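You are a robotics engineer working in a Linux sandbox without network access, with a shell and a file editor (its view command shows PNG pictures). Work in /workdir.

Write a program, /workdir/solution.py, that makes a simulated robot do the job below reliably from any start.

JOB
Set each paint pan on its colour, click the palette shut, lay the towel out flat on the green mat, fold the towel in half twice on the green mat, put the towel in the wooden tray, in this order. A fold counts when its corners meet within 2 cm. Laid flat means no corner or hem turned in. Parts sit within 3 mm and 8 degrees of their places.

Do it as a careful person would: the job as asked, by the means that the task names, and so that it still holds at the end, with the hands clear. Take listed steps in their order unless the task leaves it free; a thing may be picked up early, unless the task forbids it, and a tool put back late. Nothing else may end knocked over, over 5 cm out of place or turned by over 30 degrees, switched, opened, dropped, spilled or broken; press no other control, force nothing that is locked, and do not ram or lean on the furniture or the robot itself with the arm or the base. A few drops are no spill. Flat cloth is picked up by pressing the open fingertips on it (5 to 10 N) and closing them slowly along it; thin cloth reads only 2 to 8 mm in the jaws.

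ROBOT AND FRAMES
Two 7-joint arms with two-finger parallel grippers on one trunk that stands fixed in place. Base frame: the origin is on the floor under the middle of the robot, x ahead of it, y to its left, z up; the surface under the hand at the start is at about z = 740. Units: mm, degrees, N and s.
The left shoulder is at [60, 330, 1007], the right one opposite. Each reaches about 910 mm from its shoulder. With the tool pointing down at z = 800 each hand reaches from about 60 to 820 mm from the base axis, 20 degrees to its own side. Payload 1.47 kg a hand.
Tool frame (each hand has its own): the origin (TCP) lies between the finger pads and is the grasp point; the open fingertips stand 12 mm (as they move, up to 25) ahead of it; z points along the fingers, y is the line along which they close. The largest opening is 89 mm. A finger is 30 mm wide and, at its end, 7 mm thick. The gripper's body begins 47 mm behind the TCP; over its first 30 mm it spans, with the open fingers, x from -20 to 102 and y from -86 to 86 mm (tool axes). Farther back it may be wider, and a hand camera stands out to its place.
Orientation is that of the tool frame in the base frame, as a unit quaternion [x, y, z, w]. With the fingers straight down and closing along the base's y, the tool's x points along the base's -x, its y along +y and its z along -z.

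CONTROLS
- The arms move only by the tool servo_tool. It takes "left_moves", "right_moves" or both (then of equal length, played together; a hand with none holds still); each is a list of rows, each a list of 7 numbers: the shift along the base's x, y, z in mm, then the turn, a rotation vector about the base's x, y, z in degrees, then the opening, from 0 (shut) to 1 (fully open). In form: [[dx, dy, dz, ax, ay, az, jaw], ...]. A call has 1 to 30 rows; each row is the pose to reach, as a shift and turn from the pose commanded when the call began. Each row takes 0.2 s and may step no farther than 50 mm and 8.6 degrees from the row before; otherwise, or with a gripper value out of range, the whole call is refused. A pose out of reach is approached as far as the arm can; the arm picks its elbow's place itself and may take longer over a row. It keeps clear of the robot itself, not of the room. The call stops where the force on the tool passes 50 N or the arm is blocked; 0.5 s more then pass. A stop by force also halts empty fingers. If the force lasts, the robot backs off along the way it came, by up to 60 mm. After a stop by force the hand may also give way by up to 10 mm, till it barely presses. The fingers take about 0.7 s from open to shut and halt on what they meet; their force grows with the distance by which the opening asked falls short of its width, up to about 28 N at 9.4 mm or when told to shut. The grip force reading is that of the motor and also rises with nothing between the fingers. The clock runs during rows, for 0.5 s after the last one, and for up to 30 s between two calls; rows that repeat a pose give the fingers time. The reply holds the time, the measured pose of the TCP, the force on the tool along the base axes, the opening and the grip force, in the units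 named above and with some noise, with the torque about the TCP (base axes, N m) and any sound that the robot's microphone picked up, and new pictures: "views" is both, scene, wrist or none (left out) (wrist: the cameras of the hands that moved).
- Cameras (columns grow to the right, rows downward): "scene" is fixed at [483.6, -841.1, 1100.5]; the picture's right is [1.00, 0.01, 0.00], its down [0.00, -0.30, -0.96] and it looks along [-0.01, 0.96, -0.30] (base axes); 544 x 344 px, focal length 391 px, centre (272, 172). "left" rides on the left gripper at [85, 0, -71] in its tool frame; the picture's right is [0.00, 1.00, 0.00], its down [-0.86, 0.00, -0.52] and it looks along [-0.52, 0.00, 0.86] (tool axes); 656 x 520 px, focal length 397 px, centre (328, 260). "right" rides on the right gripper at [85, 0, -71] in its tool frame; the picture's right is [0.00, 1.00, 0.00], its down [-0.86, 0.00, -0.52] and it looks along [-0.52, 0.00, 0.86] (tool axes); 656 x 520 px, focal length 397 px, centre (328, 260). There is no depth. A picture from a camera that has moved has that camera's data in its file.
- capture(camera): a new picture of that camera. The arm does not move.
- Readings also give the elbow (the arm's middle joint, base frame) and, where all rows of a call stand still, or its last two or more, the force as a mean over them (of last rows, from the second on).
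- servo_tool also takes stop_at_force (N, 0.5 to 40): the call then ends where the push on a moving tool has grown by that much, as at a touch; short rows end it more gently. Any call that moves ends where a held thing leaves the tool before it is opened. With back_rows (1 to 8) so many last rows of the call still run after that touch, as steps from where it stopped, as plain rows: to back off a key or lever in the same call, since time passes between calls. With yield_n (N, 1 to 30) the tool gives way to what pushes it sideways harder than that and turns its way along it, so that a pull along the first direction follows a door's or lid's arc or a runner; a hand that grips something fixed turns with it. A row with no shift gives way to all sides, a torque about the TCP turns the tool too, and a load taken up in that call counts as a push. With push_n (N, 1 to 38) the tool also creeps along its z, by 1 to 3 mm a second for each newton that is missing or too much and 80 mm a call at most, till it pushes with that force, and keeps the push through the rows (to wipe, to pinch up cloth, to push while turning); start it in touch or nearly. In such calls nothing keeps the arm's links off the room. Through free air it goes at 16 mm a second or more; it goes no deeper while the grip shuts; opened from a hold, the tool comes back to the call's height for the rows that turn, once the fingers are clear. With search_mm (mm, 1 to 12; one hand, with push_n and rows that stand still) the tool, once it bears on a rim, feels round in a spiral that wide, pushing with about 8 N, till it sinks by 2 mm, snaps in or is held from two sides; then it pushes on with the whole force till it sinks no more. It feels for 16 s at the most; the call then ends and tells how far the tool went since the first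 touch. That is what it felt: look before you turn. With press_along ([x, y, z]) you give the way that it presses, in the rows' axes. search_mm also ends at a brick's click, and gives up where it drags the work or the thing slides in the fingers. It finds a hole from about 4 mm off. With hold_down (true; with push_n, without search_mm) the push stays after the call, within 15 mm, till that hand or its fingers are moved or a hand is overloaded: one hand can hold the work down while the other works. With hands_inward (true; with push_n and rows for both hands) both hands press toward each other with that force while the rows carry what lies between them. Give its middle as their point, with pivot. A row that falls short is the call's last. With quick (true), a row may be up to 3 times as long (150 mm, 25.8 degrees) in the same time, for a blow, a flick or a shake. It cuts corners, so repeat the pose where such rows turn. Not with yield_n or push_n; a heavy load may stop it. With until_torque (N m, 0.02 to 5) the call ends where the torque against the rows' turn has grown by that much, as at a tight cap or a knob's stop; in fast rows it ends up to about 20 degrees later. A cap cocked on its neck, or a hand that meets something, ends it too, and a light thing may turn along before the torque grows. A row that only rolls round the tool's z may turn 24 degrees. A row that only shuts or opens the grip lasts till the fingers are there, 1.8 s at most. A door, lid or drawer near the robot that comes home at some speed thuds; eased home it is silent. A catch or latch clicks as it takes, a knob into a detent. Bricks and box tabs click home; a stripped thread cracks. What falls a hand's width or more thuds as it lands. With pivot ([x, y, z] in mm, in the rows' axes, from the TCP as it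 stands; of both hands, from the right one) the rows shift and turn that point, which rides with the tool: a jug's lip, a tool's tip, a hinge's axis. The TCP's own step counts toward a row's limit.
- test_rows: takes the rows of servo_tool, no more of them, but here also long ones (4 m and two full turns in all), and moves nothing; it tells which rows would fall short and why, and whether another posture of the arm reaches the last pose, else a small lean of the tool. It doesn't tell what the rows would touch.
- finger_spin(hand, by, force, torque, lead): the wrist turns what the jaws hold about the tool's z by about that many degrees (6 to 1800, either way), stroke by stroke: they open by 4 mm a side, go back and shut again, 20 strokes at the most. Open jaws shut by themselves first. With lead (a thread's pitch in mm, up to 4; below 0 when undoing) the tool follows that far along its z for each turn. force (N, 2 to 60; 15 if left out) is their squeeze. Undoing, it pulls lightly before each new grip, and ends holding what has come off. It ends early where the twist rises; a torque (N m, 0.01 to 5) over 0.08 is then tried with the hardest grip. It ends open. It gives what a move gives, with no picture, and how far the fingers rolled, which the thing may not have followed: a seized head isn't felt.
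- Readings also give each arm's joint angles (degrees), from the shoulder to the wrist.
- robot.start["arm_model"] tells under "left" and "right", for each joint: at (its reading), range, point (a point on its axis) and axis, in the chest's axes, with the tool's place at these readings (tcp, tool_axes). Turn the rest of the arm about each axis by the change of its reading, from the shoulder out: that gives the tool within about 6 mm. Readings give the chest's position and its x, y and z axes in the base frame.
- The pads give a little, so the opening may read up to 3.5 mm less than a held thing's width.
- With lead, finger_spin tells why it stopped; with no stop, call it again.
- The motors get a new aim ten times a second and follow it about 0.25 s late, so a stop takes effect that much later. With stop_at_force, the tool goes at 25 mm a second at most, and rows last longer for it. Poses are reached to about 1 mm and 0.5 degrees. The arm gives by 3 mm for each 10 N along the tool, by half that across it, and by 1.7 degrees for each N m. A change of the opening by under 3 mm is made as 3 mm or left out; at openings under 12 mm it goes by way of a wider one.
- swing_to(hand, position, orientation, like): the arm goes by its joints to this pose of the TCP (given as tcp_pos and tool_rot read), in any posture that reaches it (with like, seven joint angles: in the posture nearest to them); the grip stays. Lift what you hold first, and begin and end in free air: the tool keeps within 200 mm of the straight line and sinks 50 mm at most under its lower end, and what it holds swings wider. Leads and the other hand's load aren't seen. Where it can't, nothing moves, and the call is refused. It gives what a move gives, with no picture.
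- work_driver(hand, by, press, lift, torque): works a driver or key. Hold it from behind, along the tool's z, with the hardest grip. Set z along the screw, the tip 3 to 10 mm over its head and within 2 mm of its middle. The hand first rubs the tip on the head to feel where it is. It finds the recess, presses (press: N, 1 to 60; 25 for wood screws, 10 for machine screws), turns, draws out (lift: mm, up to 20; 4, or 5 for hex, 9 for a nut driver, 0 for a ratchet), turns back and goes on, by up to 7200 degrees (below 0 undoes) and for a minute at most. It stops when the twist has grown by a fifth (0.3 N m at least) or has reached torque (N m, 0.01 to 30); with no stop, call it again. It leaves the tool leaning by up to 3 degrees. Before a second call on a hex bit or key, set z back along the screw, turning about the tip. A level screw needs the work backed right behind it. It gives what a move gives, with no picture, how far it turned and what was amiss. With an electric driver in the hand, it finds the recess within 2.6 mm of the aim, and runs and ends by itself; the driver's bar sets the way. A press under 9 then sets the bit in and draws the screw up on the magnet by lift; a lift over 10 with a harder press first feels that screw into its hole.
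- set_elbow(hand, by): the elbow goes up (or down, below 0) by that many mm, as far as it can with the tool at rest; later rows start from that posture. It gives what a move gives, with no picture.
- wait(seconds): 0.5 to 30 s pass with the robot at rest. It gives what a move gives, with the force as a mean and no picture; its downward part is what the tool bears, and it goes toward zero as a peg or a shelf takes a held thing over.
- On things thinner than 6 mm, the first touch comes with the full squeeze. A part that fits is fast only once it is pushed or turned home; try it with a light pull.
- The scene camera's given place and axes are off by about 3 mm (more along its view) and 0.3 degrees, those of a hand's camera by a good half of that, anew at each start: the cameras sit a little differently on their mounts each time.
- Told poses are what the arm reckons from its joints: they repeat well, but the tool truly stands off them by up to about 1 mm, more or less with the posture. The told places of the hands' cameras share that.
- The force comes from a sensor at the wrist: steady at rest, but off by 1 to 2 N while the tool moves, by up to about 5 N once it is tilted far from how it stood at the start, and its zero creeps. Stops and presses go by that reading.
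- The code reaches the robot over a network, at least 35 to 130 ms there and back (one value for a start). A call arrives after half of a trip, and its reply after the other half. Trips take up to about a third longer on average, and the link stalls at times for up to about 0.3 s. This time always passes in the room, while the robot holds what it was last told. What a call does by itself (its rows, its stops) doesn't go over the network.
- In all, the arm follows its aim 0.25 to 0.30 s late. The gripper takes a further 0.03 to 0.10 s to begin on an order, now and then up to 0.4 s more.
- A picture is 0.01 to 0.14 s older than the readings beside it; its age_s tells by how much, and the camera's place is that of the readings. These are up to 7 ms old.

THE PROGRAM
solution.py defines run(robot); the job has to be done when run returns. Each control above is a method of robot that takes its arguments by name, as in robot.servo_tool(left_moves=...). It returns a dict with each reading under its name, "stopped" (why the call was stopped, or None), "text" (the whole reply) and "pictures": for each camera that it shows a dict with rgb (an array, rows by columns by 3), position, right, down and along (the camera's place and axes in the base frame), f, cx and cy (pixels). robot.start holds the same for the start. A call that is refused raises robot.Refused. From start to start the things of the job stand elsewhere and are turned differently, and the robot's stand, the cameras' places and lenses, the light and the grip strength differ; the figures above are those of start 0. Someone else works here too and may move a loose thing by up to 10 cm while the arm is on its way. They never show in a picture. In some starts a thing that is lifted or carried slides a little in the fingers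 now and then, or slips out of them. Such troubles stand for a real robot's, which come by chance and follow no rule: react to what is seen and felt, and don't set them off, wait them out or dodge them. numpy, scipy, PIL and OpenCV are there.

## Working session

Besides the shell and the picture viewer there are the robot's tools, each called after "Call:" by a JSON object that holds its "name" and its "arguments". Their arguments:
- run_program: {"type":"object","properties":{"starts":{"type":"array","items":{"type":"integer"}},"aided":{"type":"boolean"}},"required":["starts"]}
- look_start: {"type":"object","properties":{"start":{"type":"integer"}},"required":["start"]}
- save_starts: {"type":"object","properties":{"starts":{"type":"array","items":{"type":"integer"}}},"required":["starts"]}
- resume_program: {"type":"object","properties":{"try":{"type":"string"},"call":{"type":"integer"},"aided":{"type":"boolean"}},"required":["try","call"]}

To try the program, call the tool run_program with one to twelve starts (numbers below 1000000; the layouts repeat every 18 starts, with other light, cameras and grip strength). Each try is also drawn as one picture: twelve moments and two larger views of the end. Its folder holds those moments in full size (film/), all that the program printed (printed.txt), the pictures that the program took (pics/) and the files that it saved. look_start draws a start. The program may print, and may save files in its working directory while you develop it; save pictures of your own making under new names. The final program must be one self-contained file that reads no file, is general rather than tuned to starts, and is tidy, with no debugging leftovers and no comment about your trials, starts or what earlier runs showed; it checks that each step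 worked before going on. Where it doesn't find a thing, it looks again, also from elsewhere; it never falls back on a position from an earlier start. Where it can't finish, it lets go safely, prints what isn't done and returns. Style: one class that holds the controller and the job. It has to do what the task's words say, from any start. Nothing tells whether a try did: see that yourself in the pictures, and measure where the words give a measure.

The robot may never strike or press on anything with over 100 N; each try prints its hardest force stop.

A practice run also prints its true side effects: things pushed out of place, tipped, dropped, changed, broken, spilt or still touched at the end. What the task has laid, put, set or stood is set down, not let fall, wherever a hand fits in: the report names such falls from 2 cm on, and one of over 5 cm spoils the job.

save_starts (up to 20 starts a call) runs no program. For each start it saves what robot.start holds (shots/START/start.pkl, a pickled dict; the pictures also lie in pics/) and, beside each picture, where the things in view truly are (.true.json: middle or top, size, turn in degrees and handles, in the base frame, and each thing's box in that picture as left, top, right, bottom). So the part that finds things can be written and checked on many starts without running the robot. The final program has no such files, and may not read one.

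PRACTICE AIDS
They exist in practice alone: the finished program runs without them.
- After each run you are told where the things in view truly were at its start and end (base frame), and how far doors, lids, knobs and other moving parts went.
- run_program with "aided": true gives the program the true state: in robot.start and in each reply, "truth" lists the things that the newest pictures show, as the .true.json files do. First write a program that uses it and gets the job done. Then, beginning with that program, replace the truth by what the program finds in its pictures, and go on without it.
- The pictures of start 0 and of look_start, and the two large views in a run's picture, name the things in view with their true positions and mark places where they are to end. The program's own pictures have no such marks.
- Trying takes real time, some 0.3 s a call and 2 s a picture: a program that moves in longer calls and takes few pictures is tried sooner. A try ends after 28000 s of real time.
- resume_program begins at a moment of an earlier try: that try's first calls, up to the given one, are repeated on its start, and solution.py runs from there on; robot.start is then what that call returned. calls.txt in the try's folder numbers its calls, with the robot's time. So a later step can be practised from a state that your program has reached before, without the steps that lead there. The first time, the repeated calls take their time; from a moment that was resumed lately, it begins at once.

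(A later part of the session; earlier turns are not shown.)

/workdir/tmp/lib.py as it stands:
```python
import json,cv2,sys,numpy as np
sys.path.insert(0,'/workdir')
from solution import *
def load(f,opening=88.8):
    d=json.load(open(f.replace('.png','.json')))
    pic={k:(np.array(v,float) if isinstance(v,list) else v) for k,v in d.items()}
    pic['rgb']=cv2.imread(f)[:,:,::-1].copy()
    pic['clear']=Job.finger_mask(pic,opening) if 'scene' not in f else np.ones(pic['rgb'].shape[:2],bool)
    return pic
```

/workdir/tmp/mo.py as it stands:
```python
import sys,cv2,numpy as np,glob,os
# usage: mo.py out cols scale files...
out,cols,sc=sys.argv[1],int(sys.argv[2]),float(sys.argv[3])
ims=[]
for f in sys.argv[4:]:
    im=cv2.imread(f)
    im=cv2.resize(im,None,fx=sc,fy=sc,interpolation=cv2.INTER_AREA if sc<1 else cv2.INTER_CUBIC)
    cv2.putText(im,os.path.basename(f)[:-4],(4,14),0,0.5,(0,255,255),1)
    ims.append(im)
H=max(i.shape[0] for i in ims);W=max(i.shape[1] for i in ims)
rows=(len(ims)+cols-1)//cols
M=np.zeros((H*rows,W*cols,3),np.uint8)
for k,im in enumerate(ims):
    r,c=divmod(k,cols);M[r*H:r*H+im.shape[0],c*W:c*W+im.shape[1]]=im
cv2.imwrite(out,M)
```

```bash
cd /workdir && grep -v "^left_\|^right_\|^chest\|^clock\|^right joints\|^pan \|TRUE" runs/048_start0/printed.txt | cut -c1-200 | sed -n '1,62p'; echo; grep -n "^seat\|^held\|^near\|^well\|MISH\|^lid\|touch\|lick\|ound" runs/048_start0/printed.txt | cut -c1-200 | tail -62
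```

```text
[1 servo t=4.8 +4.8 real 5] l 421.8 265.9 1150.2 -15.6 31.4 0 88.8 F[-0.7,-0.4,-0.4] g0 q[4,-44,6,-5]
[2 servo t=5.9 +1.1 real 2] l 420 280.1 1163.4 -0.1 34.3 -0 88.8 F[-0.5,-0.2,-0.8] g0 q[0,-47,6,5]
[3 servo t=11.0 +5.1 real 5] r 519.3 -113.8 1061 15.5 28 0.1 88.8 F[-0.1,-0.2,0.3] g0 q[51,-13,-19,29]
[4 servo t=12.0 +1.0 real 2] r 524.2 -102.2 1065.7 -0.1 30.9 -0 88.8 F[0.1,-0.4,0.5] g0 q[49,-12,-16,47]
palette [ 463.6 -108.2   90.3] 0.68
[5 servo t=14.1 +2.1 real 3] r 412 -107.8 865.5 0 31.3 0 88.8 F[0.0,0.1,0.0] g0 q[41,-10,-8,90]
palette [ 463.7 -108.2   90.2] 0.86
marks [[56.0, 56.0, 62.0], [78.0, 129.0, 90.0], [69.0, 102.0, 179.0], [116.0, 86.0, 162.0], [180.0, 78.0, 78.0], [215.0, 134.0, 76.0], [220.0, 196.0, 85.0]] [234. 237. 252.]
[6 servo t=16.1 +2.0 real 3] r 523.1 -102 1034.8 0.1 30.9 -0.1 88.8 F[0.1,0.2,0.5] g0 q[50,-11,-18,50]
[[3.  3.  2.4 3.  0.1 2.5 0.2]
 [3.  3.  0.  3.  3.  3.  3. ]
 [3.  0.1 3.  3.  3.  2.3 3. ]
 [3.  2.4 3.  3.  3.  0.  3. ]
 [2.3 3.  3.  0.1 3.  3.  3. ]
 [1.2 3.  3.  1.2 3.  3.  3. ]
 [0.  3.  3.  2.4 3.  3.  3. ]]
[7 servo t=18.9 +2.8 real 3] r 413.5 -231.6 1035.5 -0 31.1 -0.1 88.8 F[0.1,0.0,0.3] g0 q[43,-47,-18,45]
[[3.  3.  2.4 3.  0.1 2.5 0.2 3. ]
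 [3.  3.  0.  3.  3.  3.  3.  3. ]
 [3.  0.1 3.  3.  3.  2.3 3.  3. ]
 [3.  2.4 3.  3.  3.  0.  3.  3. ]
 [2.3 3.  3.  0.1 3.  3.  3.  1.1]
 [1.2 3.  3.  1.2 3.  3.  3.  0.1]
 [0.  3.  3.  2.4 3.  3.  3.  1.3]]
[8 servo t=23.2 +4.3 real 5] r 639.2 -122.9 822.4 73 -0.1 0.2 40 F[0.1,0.0,0.1] g0 q[41,40,-28,-66]
near 0 [ 638.8 -126.7   76.1] 0.64 [40. 40. 45.]
[9 servo t=26.8 +3.6 real 9] r 638.7 -126 771.6 76.1 -0.1 0.2 40 F[-0.4,0.0,0.7] g0 q[39,44,-25,-70]
[10 servo t=28.0 +1.2 real 3] r 638.8 -125.9 771.8 76.1 -0.1 0.2 30.4 F[-0.3,0.1,0.6] g28 q[39,44,-25,-70]
[11 servo t=30.6 +2.6 real 6] r 464 -176.4 800.3 90.2 0.1 0.2 30.4 F[0.1,-0.3,0.0] g28 q[51,11,-30,-76]
held [ 463.2 -179.    91.5] 0.49 [37. 36. 40.] palette [ 464.  -110.3   90.2] 0.75 [-0.8 -0.3  0.   0.   0. ] [-2.8  0.9  1.4  0.   0. ]
[12 servo t=33.0 +2.4 real 3] r 465 -176.1 786.9 89 0.2 -0 30.4 F[0.0,0.0,0.2] g28 q[50,13,-29,-77]
[13 servo t=33.9 +0.9 real 1] r 465 -176.1 786.9 89 0.2 -0 30.4 F[-0.1,0.0,0.3] g28 q[50,13,-29,-77]
[14 servo t=35.2 +1.3 real 2] r 465.5 -177 781.7 89 0.2 -0 30.4 F[0.0,0.0,0.4] g28 q[50,14,-28,-77] stopped in row 4 (right hand): the force on the tool changed by as much as was asked; the commanded 
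seat (0, 0) [-0.2  0.4  0.   0.2  0.  -0.   0. ] 5.7
[15 servo t=36.5 +1.3 real 2] r 464.9 -175.4 787.4 88.5 0.2 -0 30.4 F[0.0,-0.1,-0.1] g28 q[50,13,-29,-76]
[16 servo t=37.4 +0.9 real 2] r 465.7 -174.5 787.6 88.7 -0.2 0 30.4 F[0.4,0.0,0.3] g28 q[50,13,-29,-76]
[17 servo t=38.8 +1.4 real 2] r 465.5 -175.4 782.8 88.7 -0.2 0 30.4 F[0.0,-0.1,0.4] g28 q[50,14,-28,-77] stopped in row 4 (right hand): the force on the tool changed by as much as was asked; the comma
seat (1.2, 0) [-0.3 -0.1  0.  -0.3  0.  -0.   0. ] 6.8
[18 servo t=40.0 +1.2 real 1] r 465.1 -177.3 786.4 88.7 -0.2 0 30.4 F[-0.1,0.0,0.2] g28 q[50,13,-28,-77]
[19 servo t=40.9 +0.9 real 1] r 465.1 -177.1 786.4 89.2 -0.2 0 30.4 F[0.0,-0.1,0.2] g28 q[50,13,-28,-77]
[20 servo t=42.8 +1.9 real 3] r 465.5 -177.2 776.9 89.2 -0.2 0 30.4 F[0.2,0.0,0.5] g29 q[49,15,-27,-78] stopped in row 5 (right hand): the force on the tool changed by as much as was asked; the comman
seat (-1.2, 0) [-0.1  0.4 -0.  -0.2 -0.   0.   0. ] 0.9
[21 servo t=44.2 +1.4 real 2] r 464.6 -177.8 822.1 89.2 -0.2 0 39.2 F[0.1,0.0,0.2] g0 q[51,7,-30,-73]
[22 servo t=45.5 +1.3 real 2] r 530.2 -193.6 821.3 102 0.1 -0.1 39.2 F[0.3,0.4,0.4] g0 q[42,17,-27,-94]
near 1 [ 530.7 -196.8  102.1] 0.64 [ 69. 127.  82.]
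[23 servo t=48.2 +2.7 real 2] r 529.2 -192.5 771.2 101.9 0.2 -0.1 39.2 F[0.0,0.3,0.3] g0 q[41,24,-25,-97]
[24 servo t=49.4 +1.2 real 2] r 529.2 -192.2 771.9 101.9 0.2 -0.1 30 F[0.0,0.1,0.2] g28 q[42,24,-25,-97]
[25 servo t=50.7 +1.3 real 2] r 463.4 -152.1 799.8 89.8 0.4 -0.1 30 F[0.1,-0.5,0.4] g28 q[52,12,-28,-73]
held [ 462.6 -159.    90.2] 0.3 [51. 88. 61.] palette [ 464.2 -110.9   90.1] 0.74 [-4.7 -0.5  0.2  0.   0. ] [-6.8  1.   0.4  0.   0. ]
[26 servo t=52.2 +1.5 real 2] r 464.6 -150.6 786.7 89.6 0.3 -0.2 30 F[0.0,-0.1,0.1] g28 q[51,14,-27,-74]
[27 servo t=53.1 +0.9 real 1] r 465.5 -150.5 786.7 89.6 0.3 -0.2 30 F[0.1,-0.1,0.1] g28 q[51,14,-27,-74]
[28 servo t=54.5 +1.4 real 2] r 465.5 -150.9 782.2 89.6 0.3 -0.2 30 F[0.0,-0.3,0.0] g28 q[51,15,-26,-74] stopped in row 4 (right hand): the force on the tool changed by as much as was asked; the comma
seat (0, 0) [-0.7 -0.5 -0.  -0.1  0.  -0.   0. ] 6.2
[29 servo t=55.7 +1.2 real 2] r 465.8 -148.7 786.9 90.2 -0.2 0.4 30 F[-0.1,-0.1,-0.3] g28 q[51,14,-26,-75]
[30 servo t=56.6 +0.9 real 1] r 464.7 -148.8 786.9 89.6 -0.2 0.4 30 F[0.0,-0.2,-0.1] g28 q[51,14,-26,-75]
[31 servo t=57.9 +1.3 real 2] r 465 -147.9 783 89.7 -0.2 0.4 30 F[0.1,0.1,0.1] g28 q[50,15,-26,-75] stopped in row 4 (right hand): the force on the tool changed by as much as was asked; the commanded 
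seat (1.2, 0) [ 0.5  0.2  0.   0.4 -0.   0.   0. ] 7.0
[32 servo t=59.3 +1.4 real 2] r 464.8 -151.9 785.9 89.7 0.1 -0.2 30 F[-0.3,0.1,-0.2] g28 q[51,14,-26,-74]
[33 servo t=60.2 +0.9 real 1] r 465.3 -151.6 786.4 89.7 0.2 -0.2 30 F[-0.1,0.1,0.0] g28 q[51,14,-26,-74]
[34 servo t=62.0 +1.8 real 3] r 465.5 -151.2 776.9 89.7 0.2 -0.2 30 F[0.2,-0.2,0.8] g28 q[50,16,-25,-75] stopped in row 5 (right hand): the force on the tool changed by as much as was asked; the comma
seat (-1.2, 0) [-0.5 -0.6 -0.  -0.1  0.  -0.   0. ] 0.9
[35 servo t=63.5 +1.5 real 2] r 465.4 -151.6 821.9 89.7 0.2 -0.1 38.8 F[-0.2,0.1,0.0] g0 q[51,9,-28,-70]

60:near 0 [ 638.8 -126.7   76.1] 0.64 [40. 40. 45.]
64:held [ 463.2 -179.    91.5] 0.49 [37. 36. 40.] palette [ 464.  -110.3   90.2] 0.75 [-0.8 -0.3  0.   0.   0. ] [-2.8  0.9  1.4  0.   0. ]
68:seat (0, 0) [-0.2  0.4  0.   0.2  0.  -0.   0. ] 5.7
72:seat (1.2, 0) [-0.3 -0.1  0.  -0.3  0.  -0.   0. ] 6.8
76:seat (-1.2, 0) [-0.1  0.4 -0.  -0.2 -0.   0.   0. ] 0.9
79:near 1 [ 530.7 -196.8  102.1] 0.64 [ 69. 127.  82.]
83:held [ 462.6 -159.    90.2] 0.3 [51. 88. 61.] palette [ 464.2 -110.9   90.1] 0.74 [-4.7 -0.5  0.2  0.   0. ] [-6.8  1.   0.4  0.   0. ]
87:seat (0, 0) [-0.7 -0.5 -0.  -0.1  0.  -0.   0. ] 6.2
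91:seat (1.2, 0) [ 0.5  0.2  0.   0.4 -0.   0.   0. ] 7.0
95:seat (-1.2, 0) [-0.5 -0.6 -0.  -0.1  0.  -0.   0. ] 0.9
98:near 2 [519.5 -84.7  -2.2] 0.68 [ 69. 109. 197.]
102:held [ 462.8 -133.6   90.1] 0.47 [ 38.  62. 120.] palette [ 464.8 -109.8   90.1] 0.72 [-4.8 -0.3  0.1  0.   0. ] [-5.1  1.6 -0.   0.   0. ]
106:seat (0, 0) [ 0.5  0.2 -0.  -0.   0.  -0.   0. ] 7.6
110:seat (1.2, 0) [-0.7 -0.9 -0.  -0.   0.  -0.   0. ] 7.2
114:seat (-1.2, 0) [-0.3 -0.5  0.   0.1 -0.   0.   0. ] 6.6
118:seat (0, 1.2) [ 0.9 -0.4  0.   0.1  0.  -0.   0. ] 7.4
122:seat (0, -1.2) [-0.1 -0.6 -0.   0.1  0.  -0.   0. ] 7.4
126:seat (2.4, 0) [-0.6 -0.6  0.   0.1  0.  -0.   0. ] 7.4
130:seat (-2.4, 0) [ 0.4 -0.4  0.  -0.5  0.   0.   0. ] 1.2
133:near 3 [ 676.4 -186.4   37.4] 0.64 [ 97.  67. 142.]
137:held [ 462.9 -109.8   89.8] 0.39 [ 70.  51. 106.] palette [ 465.5 -109.8   90.2] 0.75 [-3.9 -0.4 -0.4  0.   0. ] [-4.2  1.2 -0.9  0.   0. ]
141:seat (0, 0) [-0.9  0.2  0.   0.1  0.   0.   0. ] 6.6
145:seat (1.2, 0) [-0.4  0.1  0.  -0.1  0.   0.   0. ] 7.7
149:seat (-1.2, 0) [-0.1 -0.6 -0.   0.1 -0.  -0.   0. ] 1.6
152:near 4 [613.1 -45.3 100.2] 0.65 [178.  63.  60.]
156:held [463.1 -89.7  89.6] 0.43 [122.  46.  44.] palette [ 465.7 -110.    90.3] 0.69 [-4.3 -0.   0.3  0.   0. ] [-6.   1.4 -0.4  0.   0. ]
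160:seat (0, 0) [ 0.4 -0.1 -0.  -0.1  0.   0.   0. ] 1.2
163:near 5 [ 583.8 -139.9   83.5] 0.66 [202. 118.  46.]
167:held [461.6 -65.4  90.8] 0.45 [135.  76.  36.] palette [ 465.8 -109.6   90.5] 0.62 [-3.9 -1.  -0.   0.   0. ] [-4.7  1.2  0.3  0.   0. ]
171:seat (0, 0) [-0.8 -0.3  0.   0.1 -0.  -0.   0. ] 6.1
175:seat (1.2, 0) [-0.3  0.1  0.  -0.3 -0.   0.   0. ] 7.3
179:seat (-1.2, 0) [-0.3 -0.2  0.   0.1 -0.  -0.   0. ] 1.5
182:near 6 [ 461.  -230.4  123. ] 0.68 [213. 182.  57.]
186:held [463.7 -40.6  92.4] 0.34 [157. 137.  46.] palette [ 466.5 -109.7   90.5] 0.38 [-5.  -0.2  0.3  0.   0. ] [-6.   1.7  2.4  0.   0. ]
190:seat (0, 0) [ 0.2  0.7  0.  -0.2  0.   0.   0. ] 6.2
194:seat (1.2, 0) [-1.  -0.   0.  -0.2  0.   0.   0. ] 6.1
198:seat (-1.2, 0) [ 0.1 -0.   0.  -0.2 -0.   0.   0. ] 6.8
202:seat (0, 1.2) [-0.5 -0.1  0.   0.3 -0.   0.   0. ] 1.0
207:well 0 [ 0.7  0.  -0.3] 0.68 [50. 50. 56.] 203.5 0.1
208:well 1 [ 0.1 -0.7 -0.1] 0.69 [ 84. 149.  98.] 218.0 0.0
209:well 2 [ 0.7 -1.1  0.4] 0.67 [ 69. 114. 208.] 237.0 0.1
210:well 3 [0.8 0.4 0.1] 0.66 [135.  95. 191.] 206.5 0.1
211:well 4 [0.7 0.6 0.4] 0.63 [210.  90.  92.] 214.0 0.0
212:well 5 [-0.2 -0.6  0.4] 0.62 [242. 160. 100.] 215.0 0.0
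213:well 6 [-0.3  0.5 -2. ] 0.63 [245. 228. 123.] 229.0 0.1
224:lid [ 583.6 -256.8    2. ] [ 583.7 -257.8    2.2] 0.64
226:lid near [ 581.1 -258.     2.1] 0.7413863695075369
231:held [ 531.3 -104.3   90. ] 0.72 palette [ 465.1 -108.1   90.2] 0.34 [-15.1   0.2   0.    0.    0. ] [-13.1   0.8  -0.    0.    0. ]
233:held [ 399.4 -105.1   90.5] 0.73 palette [ 467.  -107.9   90.4] 0.36 [-15.1   0.2   0.    0.    0. ] [-13.    0.4   0.1   0.    0. ]
237:seat (0, 0) [ 0.5 -0.4 -0.   0.2  0.  -0.   0. ] 4.6
241:touch 2.732827978874525
315:touch 1.5328279788744794
319:touch 1.7328279788745249
392:touch 1.7328279788745249
396:touch 1.7328279788745249
469:touch 1.6328279788745022
```

```bash
cd /workdir && grep -v "^left_\|^right_\|^chest\|^clock\|^right joints\|^pan \|TRUE" runs/048_start0/printed.txt | cut -c1-260 | sed -n '/^lid near/,$p' | head -28; ls runs/048_start0/pics/*right.png | tr '\n' ' ' | sed 's/runs.048_start0.pics.//g'
```

```text
lid near [ 581.1 -258.     2.1] 0.7413863695075369
[119 servo t=189.8 +3.0 real 3] r 596.4 -257.3 768.4 2.4 -0.2 -0.1 59.2 F[0.1,0.1,0.7] g0 q[37,34,-32,-12]
[120 servo t=191.0 +1.2 real 2] r 596.3 -257.6 770.4 2.1 -0.2 -0.1 50 F[-0.2,0.0,0.4] g28 q[37,34,-32,-12]
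[121 servo t=192.1 +1.1 real 2] r 596.1 -257.6 801.3 2.1 -0.2 -0.1 50 F[-0.1,0.0,-0.2] g28 q[40,31,-35,-11]
[122 servo t=195.1 +3.0 real 6] r 532.1 -91 803.4 90 0.1 -0.4 50 F[-0.4,0.1,-0.3] g28 q[42,25,-16,-69]
held [ 531.3 -104.3   90. ] 0.72 palette [ 465.1 -108.1   90.2] 0.34 [-15.1   0.2   0.    0.    0. ] [-13.1   0.8  -0.    0.    0. ]
[123 servo t=196.7 +1.6 real 3] r 399.7 -92 803.2 90.4 0.1 -0.4 50 F[0.1,0.5,0.1] g27 q[50,6,-15,-57]
held [ 399.4 -105.1   90.5] 0.73 palette [ 467.  -107.9   90.4] 0.36 [-15.1   0.2   0.    0.    0. ] [-13.    0.4   0.1   0.    0. ]
[124 servo t=199.1 +2.4 real 4] r 466.9 -95.5 786.3 90.4 0.1 -0.4 50 F[-0.1,0.3,-0.3] g28 q[47,17,-17,-66]
[125 servo t=199.9 +0.8 real 1] r 466.8 -94.4 787.8 90.4 0.1 -0.4 50 F[-0.1,0.0,-0.1] g28 q[47,17,-17,-66]
[126 servo t=201.6 +1.7 real 3] r 466.6 -94.1 780.2 90.3 0.2 -0.5 50 F[0.1,0.0,-0.1] g28 q[47,18,-17,-66] stopped in row 5 (right hand): the force on the tool changed by as much as was asked; the commanded pose now lies on the row's line, as far along as the t
seat (0, 0) [ 0.5 -0.4 -0.   0.2  0.  -0.   0. ] 4.6
[127 servo t=203.1 +1.5 real 2] r 466.1 -95 825 90.3 0.2 -0.5 59.2 F[-0.2,0.5,0.1] g0 q[48,12,-18,-63]
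[128 servo t=204.1 +1.0 real 1] r 465.9 -108.9 798.3 90.2 -0 0.2 14 F[-0.2,0.2,0.1] g0 q[46,15,-17,-67]
[129 servo t=205.7 +1.6 real 2] r 465.4 -108.5 790.7 90.2 0 0 14 F[0.0,0.1,0.8] g0 q[45,16,-17,-67] stopped in row 5 (right hand): the force on the tool changed by as much as was asked; the commanded pose now lies on the row's line, as far along as the tool go
touch 2.732827978874525
[130 servo t=207.4 +1.7 real 3] r 466.7 -107.9 790.5 90.2 0.1 0.1 14.4 F[-3.1,-1.6,10.4] g0 q[45,16,-16,-67]
[131 servo t=209.1 +1.7 real 3] r 467.1 -107.9 789.1 90.2 -0 0.2 15.6 F[-7.3,-4.1,22.5] g4 q[45,16,-16,-67] heard: snap
heard: snap
[132 servo t=210.7 +1.6 real 3] r 467.9 -107.4 788.9 90.2 -0.1 0.2 16 F[-10.1,-6.0,33.5] g5 q[45,16,-16,-68]
[133 servo t=211.7 +1.0 real 2] r 464.9 -108.3 796.6 90.3 0 0 14 F[-0.2,0.1,0.0] g0 q[45,15,-16,-67] stopped in row 1 (right hand): the held thing left the tool; the commanded pose is now the measured one
[134 servo t=212.5 +0.8 real 1] r 466.4 -108.1 793.9 90.2 -0 0.2 14 F[0.0,0.3,0.2] g0 q[45,15,-16,-67]
[135 servo t=213.9 +1.4 real 2] r 466.3 -108.4 789.5 90.2 0 0 14 F[-0.3,0.2,0.9] g0 q[45,16,-16,-67] stopped in row 3 (right hand): the force on the tool changed by as much as was asked; the commanded pose now lies on the row's line, as far along as the tool g
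touch 1.5328279788744794
[136 servo t=214.8 +0.9 real 2] r 465.5 -108.5 814.8 90.2 -0 0.2 14 F[0.0,-0.2,0.3] g0 q[45,12,-17,-66]
[137 servo t=216.1 +1.3 real 1] r 466.3 -163.2 798.1 90.2 -0 0.2 14 F[-0.2,0.2,0.4] g0 q[41,11,-18,-72]
[138 servo t=217.8 +1.7 real 2] r 466.5 -163.2 789.7 90.2 0 0 14 F[-0.5,0.1,1.1] g0 q[40,12,-17,-73] stopped in row 5 (right hand): the force on the tool changed by as much as was asked; the commanded pose now lies on the row's line, as far along as the tool g
touch 1.7328279788745249
000_right.png 006_right.png 007_right.png 008_right.png 010_right.png 011_right.png 015_right.png 029_right.png 033_right.png 046_right.png 050_right.png 078_right.png 082_right.png 096_right.png 099_right.png 105_right.png 109_right.png 122_right.png 126_right.png 143_right.png 144_right.png 145_right.png 150_right.png 151_right.png 188_right.png 
```

```bash
cd /workdir && d=runs/048_start0/pics; python3 tmp/mo.py tmp/m.png 3 0.8 $d/015_right.png $d/033_right.png $d/050_right.png $d/126_right.png $d/150_right.png $d/188_right.png
```

```text
(no output)
```

View /workdir/tmp/m.png

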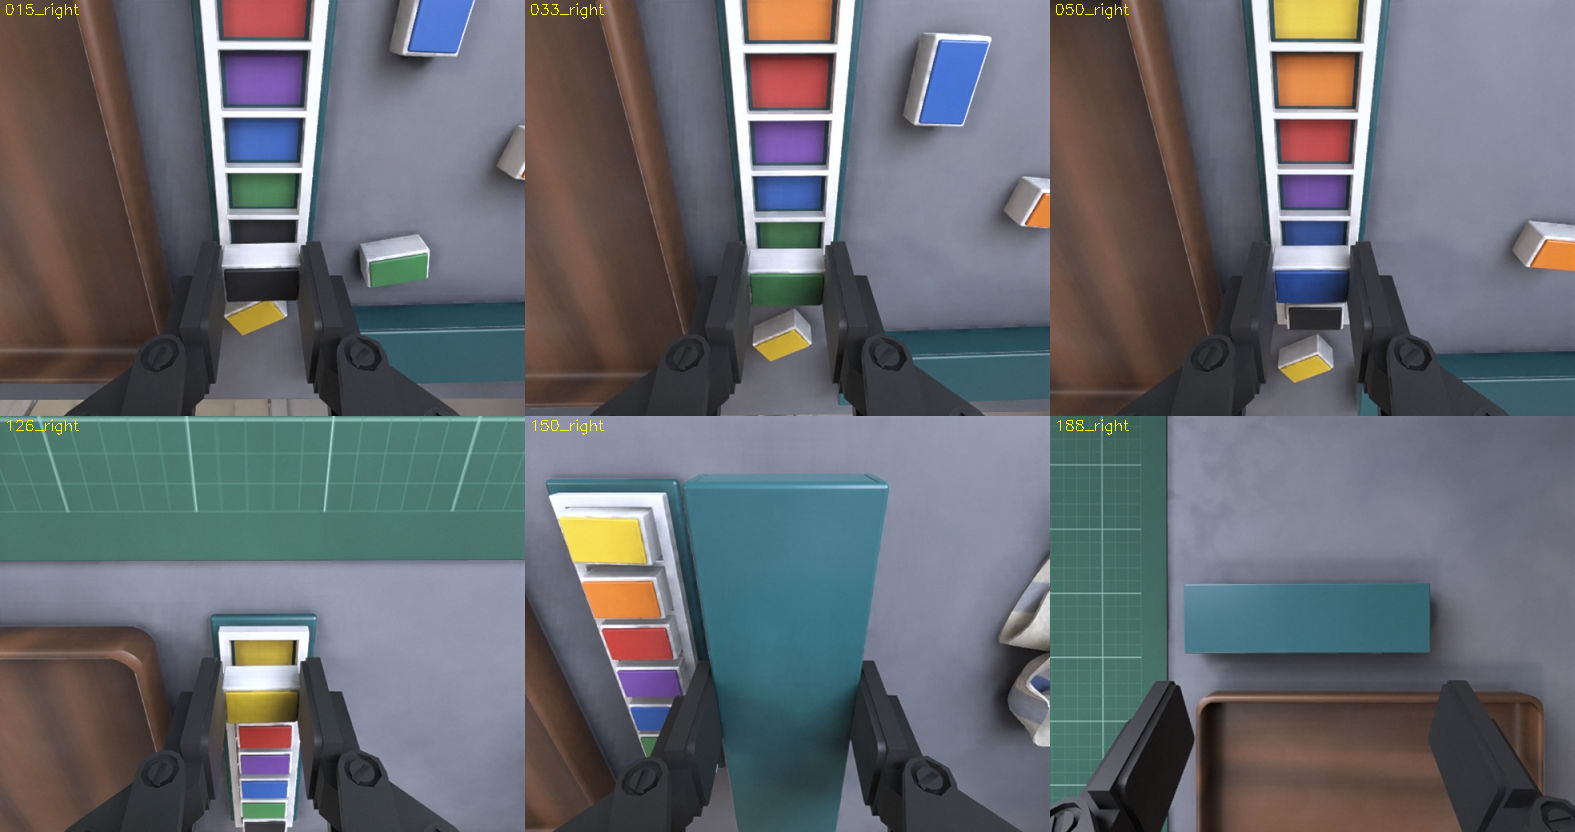

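```bash
cd /workdir && cat > tmp/t3.py <<'E'
import sys; sys.path.insert(0,'tmp')
from lib import *
ims=[]
for n,k in (('015',0),('033',1),('050',2),('099',4),('109',5)):
    pic=load(f'runs/048_start0/pics/{n}_right.png',30)
    col=pic['rgb'][:,316:340].astype(float).mean(1)
    g=np.linalg.norm(np.diff(col,axis=0),axis=1)
    out=[]
    for r in range(170,400):
        if g[r]>9 and g[r]>=g[r-1] and g[r]>g[r+1]:
            rr=r+1+0.5*(g[r-1]-g[r+1])/(g[r-1]-2*g[r]+g[r+1])
            ray=pic['along']+(rr-260)/397*pic['down']
            out.append((round(rr,1),int(np.sign(col[r+1].min()-col[r].min())*g[r]),round(ray[1]/ray[2],3)))
    print(n,pic['position'],out)
    ims.append(cv2.resize(pic['rgb'][240:400,260:400,::-1],None,fx=2.4,fy=2.4,interpolation=cv2.INTER_CUBIC))
cv2.imwrite('tmp/m.png',np.hstack(ims))
E
python3 tmp/t3.py
```

```text
015 [463.2 -90.4 872.7] [(np.float64(200.0), -46, np.float64(0.41)), (np.float64(203.8), 106, np.float64(0.421)), (np.float64(209.9), 73, np.float64(0.439)), (np.float64(216.2), -185, np.float64(0.457)), (np.float64(258.1), -43, np.float64(0.591)), (np.float64(260.9), 111, np.float64(0.601)), (np.float64(268.9), 94, np.float64(0.629)), (np.float64(271.0), -23, np.float64(0.636)), (np.float64(274.5), -161, np.float64(0.648)), (np.float64(304.2), 172, np.float64(0.76)), (np.float64(307.0), -10, np.float64(0.771)), (np.float64(329.8), 10, np.float64(0.865)), (np.float64(335.2), -186, np.float64(0.888)), (np.float64(339.3), -42, np.float64(0.906)), (np.float64(376.7), 107, np.float64(1.082)), (np.float64(378.9), -21, np.float64(1.093))]
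033 [462.5 -66.2 871.8] [(np.float64(203.1), -46, np.float64(0.425)), (np.float64(206.9), 129, np.float64(0.436)), (np.float64(209.9), 19, np.float64(0.445)), (np.float64(213.0), 93, np.float64(0.455)), (np.float64(215.9), -9, np.float64(0.463)), (np.float64(219.9), -166, np.float64(0.475)), (np.float64(261.1), -47, np.float64(0.609)), (np.float64(264.0), 111, np.float64(0.619)), (np.float64(268.8), 20, np.float64(0.636)), (np.float64(271.9), 73, np.float64(0.647)), (np.float64(274.0), -23, np.float64(0.655)), (np.float64(277.3), -149, np.float64(0.667)), (np.float64(310.9), 182, np.float64(0.795)), (np.float64(316.0), 9, np.float64(0.816)), (np.float64(336.1), 18, np.float64(0.902)), (np.float64(341.6), -101, np.float64(0.926)), (np.float64(344.1), 34, np.float64(0.937)), (np.float64(346.0), -45, np.float64(0.946)), (np.float64(382.1), 12, np.float64(1.122)), (np.float64(394.0), 10, np.float64(1.185))]
050 [463.5 -42.4 872.2] [(np.float64(201.8), -44, np.float64(0.422)), (np.float64(205.0), 104, np.float64(0.431)), (np.float64(207.8), 13, np.float64(0.44)), (np.float64(211.7), 79, np.float64(0.451)), (np.float64(218.1), -191, np.float64(0.471)), (np.float64(259.2), -39, np.float64(0.604)), (np.float64(262.8), 110, np.float64(0.616)), (np.float64(265.9), 14, np.float64(0.627)), (np.float64(270.5), 54, np.float64(0.643)), (np.float64(276.0), -170, np.float64(0.663)), (np.float64(307.0), 149, np.float64(0.781)), (np.float64(312.0), 9, np.float64(0.801)), (np.float64(332.3), 13, np.float64(0.886)), (np.float64(337.0), -82, np.float64(0.907)), (np.float64(339.9), 43, np.float64(0.92)), (np.float64(342.1), -51, np.float64(0.93)), (np.float64(380.9), 106, np.float64(1.117)), (np.float64(384.0), -130, np.float64(1.133)), (np.float64(387.6), -14, np.float64(1.152))]
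099 [463.8   2.5 870.9] [(np.float64(201.1), -144, np.float64(0.418)), (np.float64(204.8), 124, np.float64(0.429)), (np.float64(207.5), 12, np.float64(0.436)), (np.float64(211.0), 93, np.float64(0.447)), (np.float64(217.9), -142, np.float64(0.468)), (np.float64(259.8), -70, np.float64(0.603)), (np.float64(262.8), 124, np.float64(0.613)), (np.float64(265.9), 16, np.float64(0.624)), (np.float64(270.3), 43, np.float64(0.64)), (np.float64(276.2), -190, np.float64(0.66)), (np.float64(311.0), 190, np.float64(0.793)), (np.float64(314.0), -10, np.float64(0.806)), (np.float64(333.1), -9, np.float64(0.886)), (np.float64(336.6), 15, np.float64(0.902)), (np.float64(341.9), -132, np.float64(0.925)), (np.float64(346.1), -48, np.float64(0.944)), (np.float64(382.8), 74, np.float64(1.123)), (np.float64(384.8), 66, np.float64(1.133)), (np.float64(387.1), -193, np.float64(1.145)), (np.float64(390.7), -15, np.float64(1.164))]
109 [462.3  25.6 871.7] [(np.float64(176.2), -14, np.float64(0.349)), (np.float64(181.1), -41, np.float64(0.362)), (np.float64(185.7), 24, np.float64(0.375)), (np.float64(188.3), -21, np.float64(0.383)), (np.float64(197.7), 114, np.float64(0.409)), (np.float64(203.8), 51, np.float64(0.427)), (np.float64(215.2), -124, np.float64(0.46)), (np.float64(223.0), 10, np.float64(0.484)), (np.float64(257.3), -99, np.float64(0.596)), (np.float64(260.3), 96, np.float64(0.606)), (np.float64(263.8), 11, np.float64(0.618)), (np.float64(268.2), 50, np.float64(0.633)), (np.float64(273.9), -127, np.float64(0.654)), (np.float64(304.2), -9, np.float64(0.768)), (np.float64(308.0), 176, np.float64(0.783)), (np.float64(333.3), 13, np.float64(0.889)), (np.float64(337.2), -70, np.float64(0.906)), (np.float64(342.9), -54, np.float64(0.931)), (np.float64(379.8), 38, np.float64(1.109)), (np.float64(382.8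), -50, np.float64(1.124)), (np.float64(384.7), 44, np.float64(1.135))]
```

View /workdir/tmp/m.png

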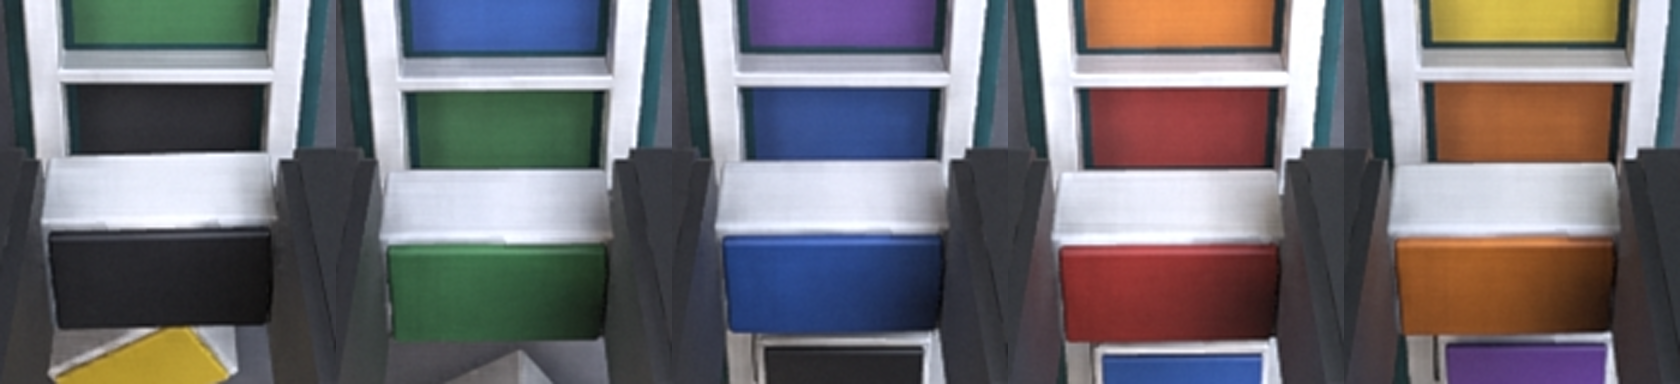

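```bash
cd /workdir && python3 - <<'E'
import re,numpy as np
L=open('runs/048_start0/printed.txt').read().split('\n')
calls=[];
sl={0:(.76,.648,872.7,-90.4),1:(.795,.667,871.8,-66.2),2:(.781,.663,872.2,-42.4),4:(.793,.66,870.9,2.5),5:(.783,.654,871.7,25.6)}
k=-1
for l in L:
    m=re.match(r'\[\d+ servo.*?\] r ([-\d. ]+) F',l)
    if m: calls.append(np.array(m.group(1).split(),float))
    if l.startswith('near'): k=int(l.split()[1])
    if l.startswith('lid'): break
    if l.startswith('held'):
        h=calls[-1]; pick=calls[-2]; need=None
        n=np.array(re.findall(r'-?\d+\.?\d*',l),float)
        pal=n[7:10]
        nx=h[0]+pal[0]-n[0]-(k-3)*23*np.sin(np.radians(pal[2]-90))
        if k in sl:
            a,b,cz,cy=sl[k]; zb=740+h[2]-pick[2]
            need=h[1]+(cy-b*(cz-751)-10.5)-(cy-a*(cz-zb)-9.5)
            print(k,'well by edge',round(cy-b*(cz-751)-10.5,1),'by fit',round(pal[1]+(k-3)*23,1),'pan by edge',round(cy-a*(cz-zb)-9.5,1),'by fit',n[1])
    if l.startswith('seat') and need is not None:
        print('    ',(calls[-2][:2]-(nx,need)).round(1),(calls[-1][:2]-(nx,need)).round(1),calls[-1][3],l.split()[-1])
E
```

```text
0 well by edge -179.8 by fit -179.3 pan by edge -179.1 by fit -179.0
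     [-0.  1.] [0.5 0.1] 89.0 5.7
     [0.7 2.6] [0.5 1.7] 88.7 6.8
     [ 0.1 -0. ] [ 0.5 -0.1] 89.2 0.9
1 well by edge -157.3 by fit -156.9 pan by edge -158.3 by fit -159.0
     [0.4 0.6] [0.4 0.2] 89.6 6.2
     [-0.4  2.3] [-0.1  3.2] 89.7 7.0
     [ 0.2 -0.5] [ 0.4 -0.1] 89.7 0.9
2 well by edge -133.3 by fit -132.8 pan by edge -133.4 by fit -133.6
     [0.3 0.9] [0.5 1.2] 90.1 7.6
     [0.5 2.1] [-0.1  2.3] 90.1 7.2
     [-0.1  0. ] [ 0.4 -0.1] 90.2 6.6
     [-1.9  1.1] [-2.2  1.4] 90.2 7.4
     [2.  0.9] [1.5 1. ] 90.2 7.4
     [0.4 3.5] [0.5 3.5] 90.2 7.4
     [-0.5 -1.8] [ 0.2 -2.2] 90.1 1.2
4 well by edge -87.1 by fit -87.0 pan by edge -89.5 by fit -89.7
     [-1.   0.1] [0.2 0.5] 90.6 1.2
5 well by edge -63.8 by fit -63.6 pan by edge -65.5 by fit -65.4
     [ 0.2 -0.1] [0.3 0.1] 90.3 6.1
     [-0.4  1.3] [0.4 1.6] 90.3 7.3
     [-0.5 -1.3] [-0.2 -1.3] 90.3 1.5
```

```bash
cd /workdir && grep "^pan " runs/048_start0/printed.txt | sort -u | awk '$(NF-0)>0' | head -40;  d=runs/048_start0/pics; python3 tmp/mo.py tmp/m.png 2 1.1 $d/008_right.png $d/010_right.png
```

```text
pan [ 459.7 -228.4  122.9] 0.35 [227. 197.  70.] 174 4
pan [ 459.8 -228.5  121.7] 0.35 [227. 197.  69.] 174 9
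pan [ 459.8 -228.5  121.8] 0.34 [227. 197.  69.] 173 14
pan [ 459.8 -228.5  121.9] 0.35 [227. 197.  69.] 172 6
pan [ 460.1 -226.7  123. ] 0.42 [226. 196.  66.] 184 14
pan [ 5.194e+02 -8.430e+01 -4.000e-01] 0.54 [120. 150. 226.] 202 14
pan [ 529.5 -194.2  102.2] 0.49 [ 90. 146. 104.] 190 14
pan [ 530.2 -193.8  102.1] 0.47 [ 78. 139.  92.] 198 14
pan [ 583.  -137.6   84.6] 0.49 [227. 151. 102.] 179 14
pan [ 583.4 -138.    84. ] 0.34 [220. 131.  59.] 177 4
pan [ 583.4 -138.    84.6] 0.34 [220. 131.  59.] 180 9
pan [ 583.5 -138.    84.1] 0.34 [220. 131.  59.] 174 14
pan [ 583.5 -138.    84.6] 0.34 [220. 131.  59.] 175 6
pan [ 638.4 -123.8   77.3] 0.4 [70. 70. 75.] 148 14
pan [ 638.9 -123.1   73. ] 0.38 [52. 51. 56.] 156 14
pan [ 652.1 -109.1  193.6] 0.33 [37. 37. 39.] 65 4
pan [ 677.  -132.8   51.9] 0.33 [93. 90. 93.] 71 9
pan [ 677.2 -184.3   37.3] 0.51 [102.  73. 145.] 158 14
pan [ 677.8 -184.4   37.6] 0.52 [101.  70. 145.] 176 14
pan [ 677.9 -122.4  124.8] 0.37 [84. 82. 85.] 94 4
pan [ 678.  -122.4  125.5] 0.33 [84. 82. 85.] 94 6
pan [ 772.6 -147.8  109.3] 0.35 [107. 104. 110.] 128 6
pan [ 786.6 -118.8  139.5] 0.3 [127. 129. 142.] 130 6
pan [520.1 -84.4 176.3] 0.43 [ 70. 113. 202.] 209 14
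pan [612.7 -43.3 100.2] 0.5 [200. 103. 108.] 186 14
pan [613.5 -42.8 100.4] 0.44 [224. 166. 177.] 160 9
pan [613.6 -42.8 100.4] 0.44 [224. 166. 177.] 159 14
pan [613.6 -42.8 100.9] 0.44 [224. 166. 177.] 162 4
pan [613.6 -42.8 101. ] 0.44 [224. 166. 177.] 161 6
pan [683.  -88.7 166.1] 0.21 [129. 133. 147.] 150 4
pan [690.6  64.3 180. ] 0.21 [62. 99. 90.] 80 4
pan [690.6  64.3 180. ] 0.21 [62. 99. 90.] 80 6
pan [690.7  64.3 180.3] 0.23 [62. 99. 90.] 80 9
pan [698.3 -94.1 165.4] 0.19 [159. 159. 159.] 120 6
```

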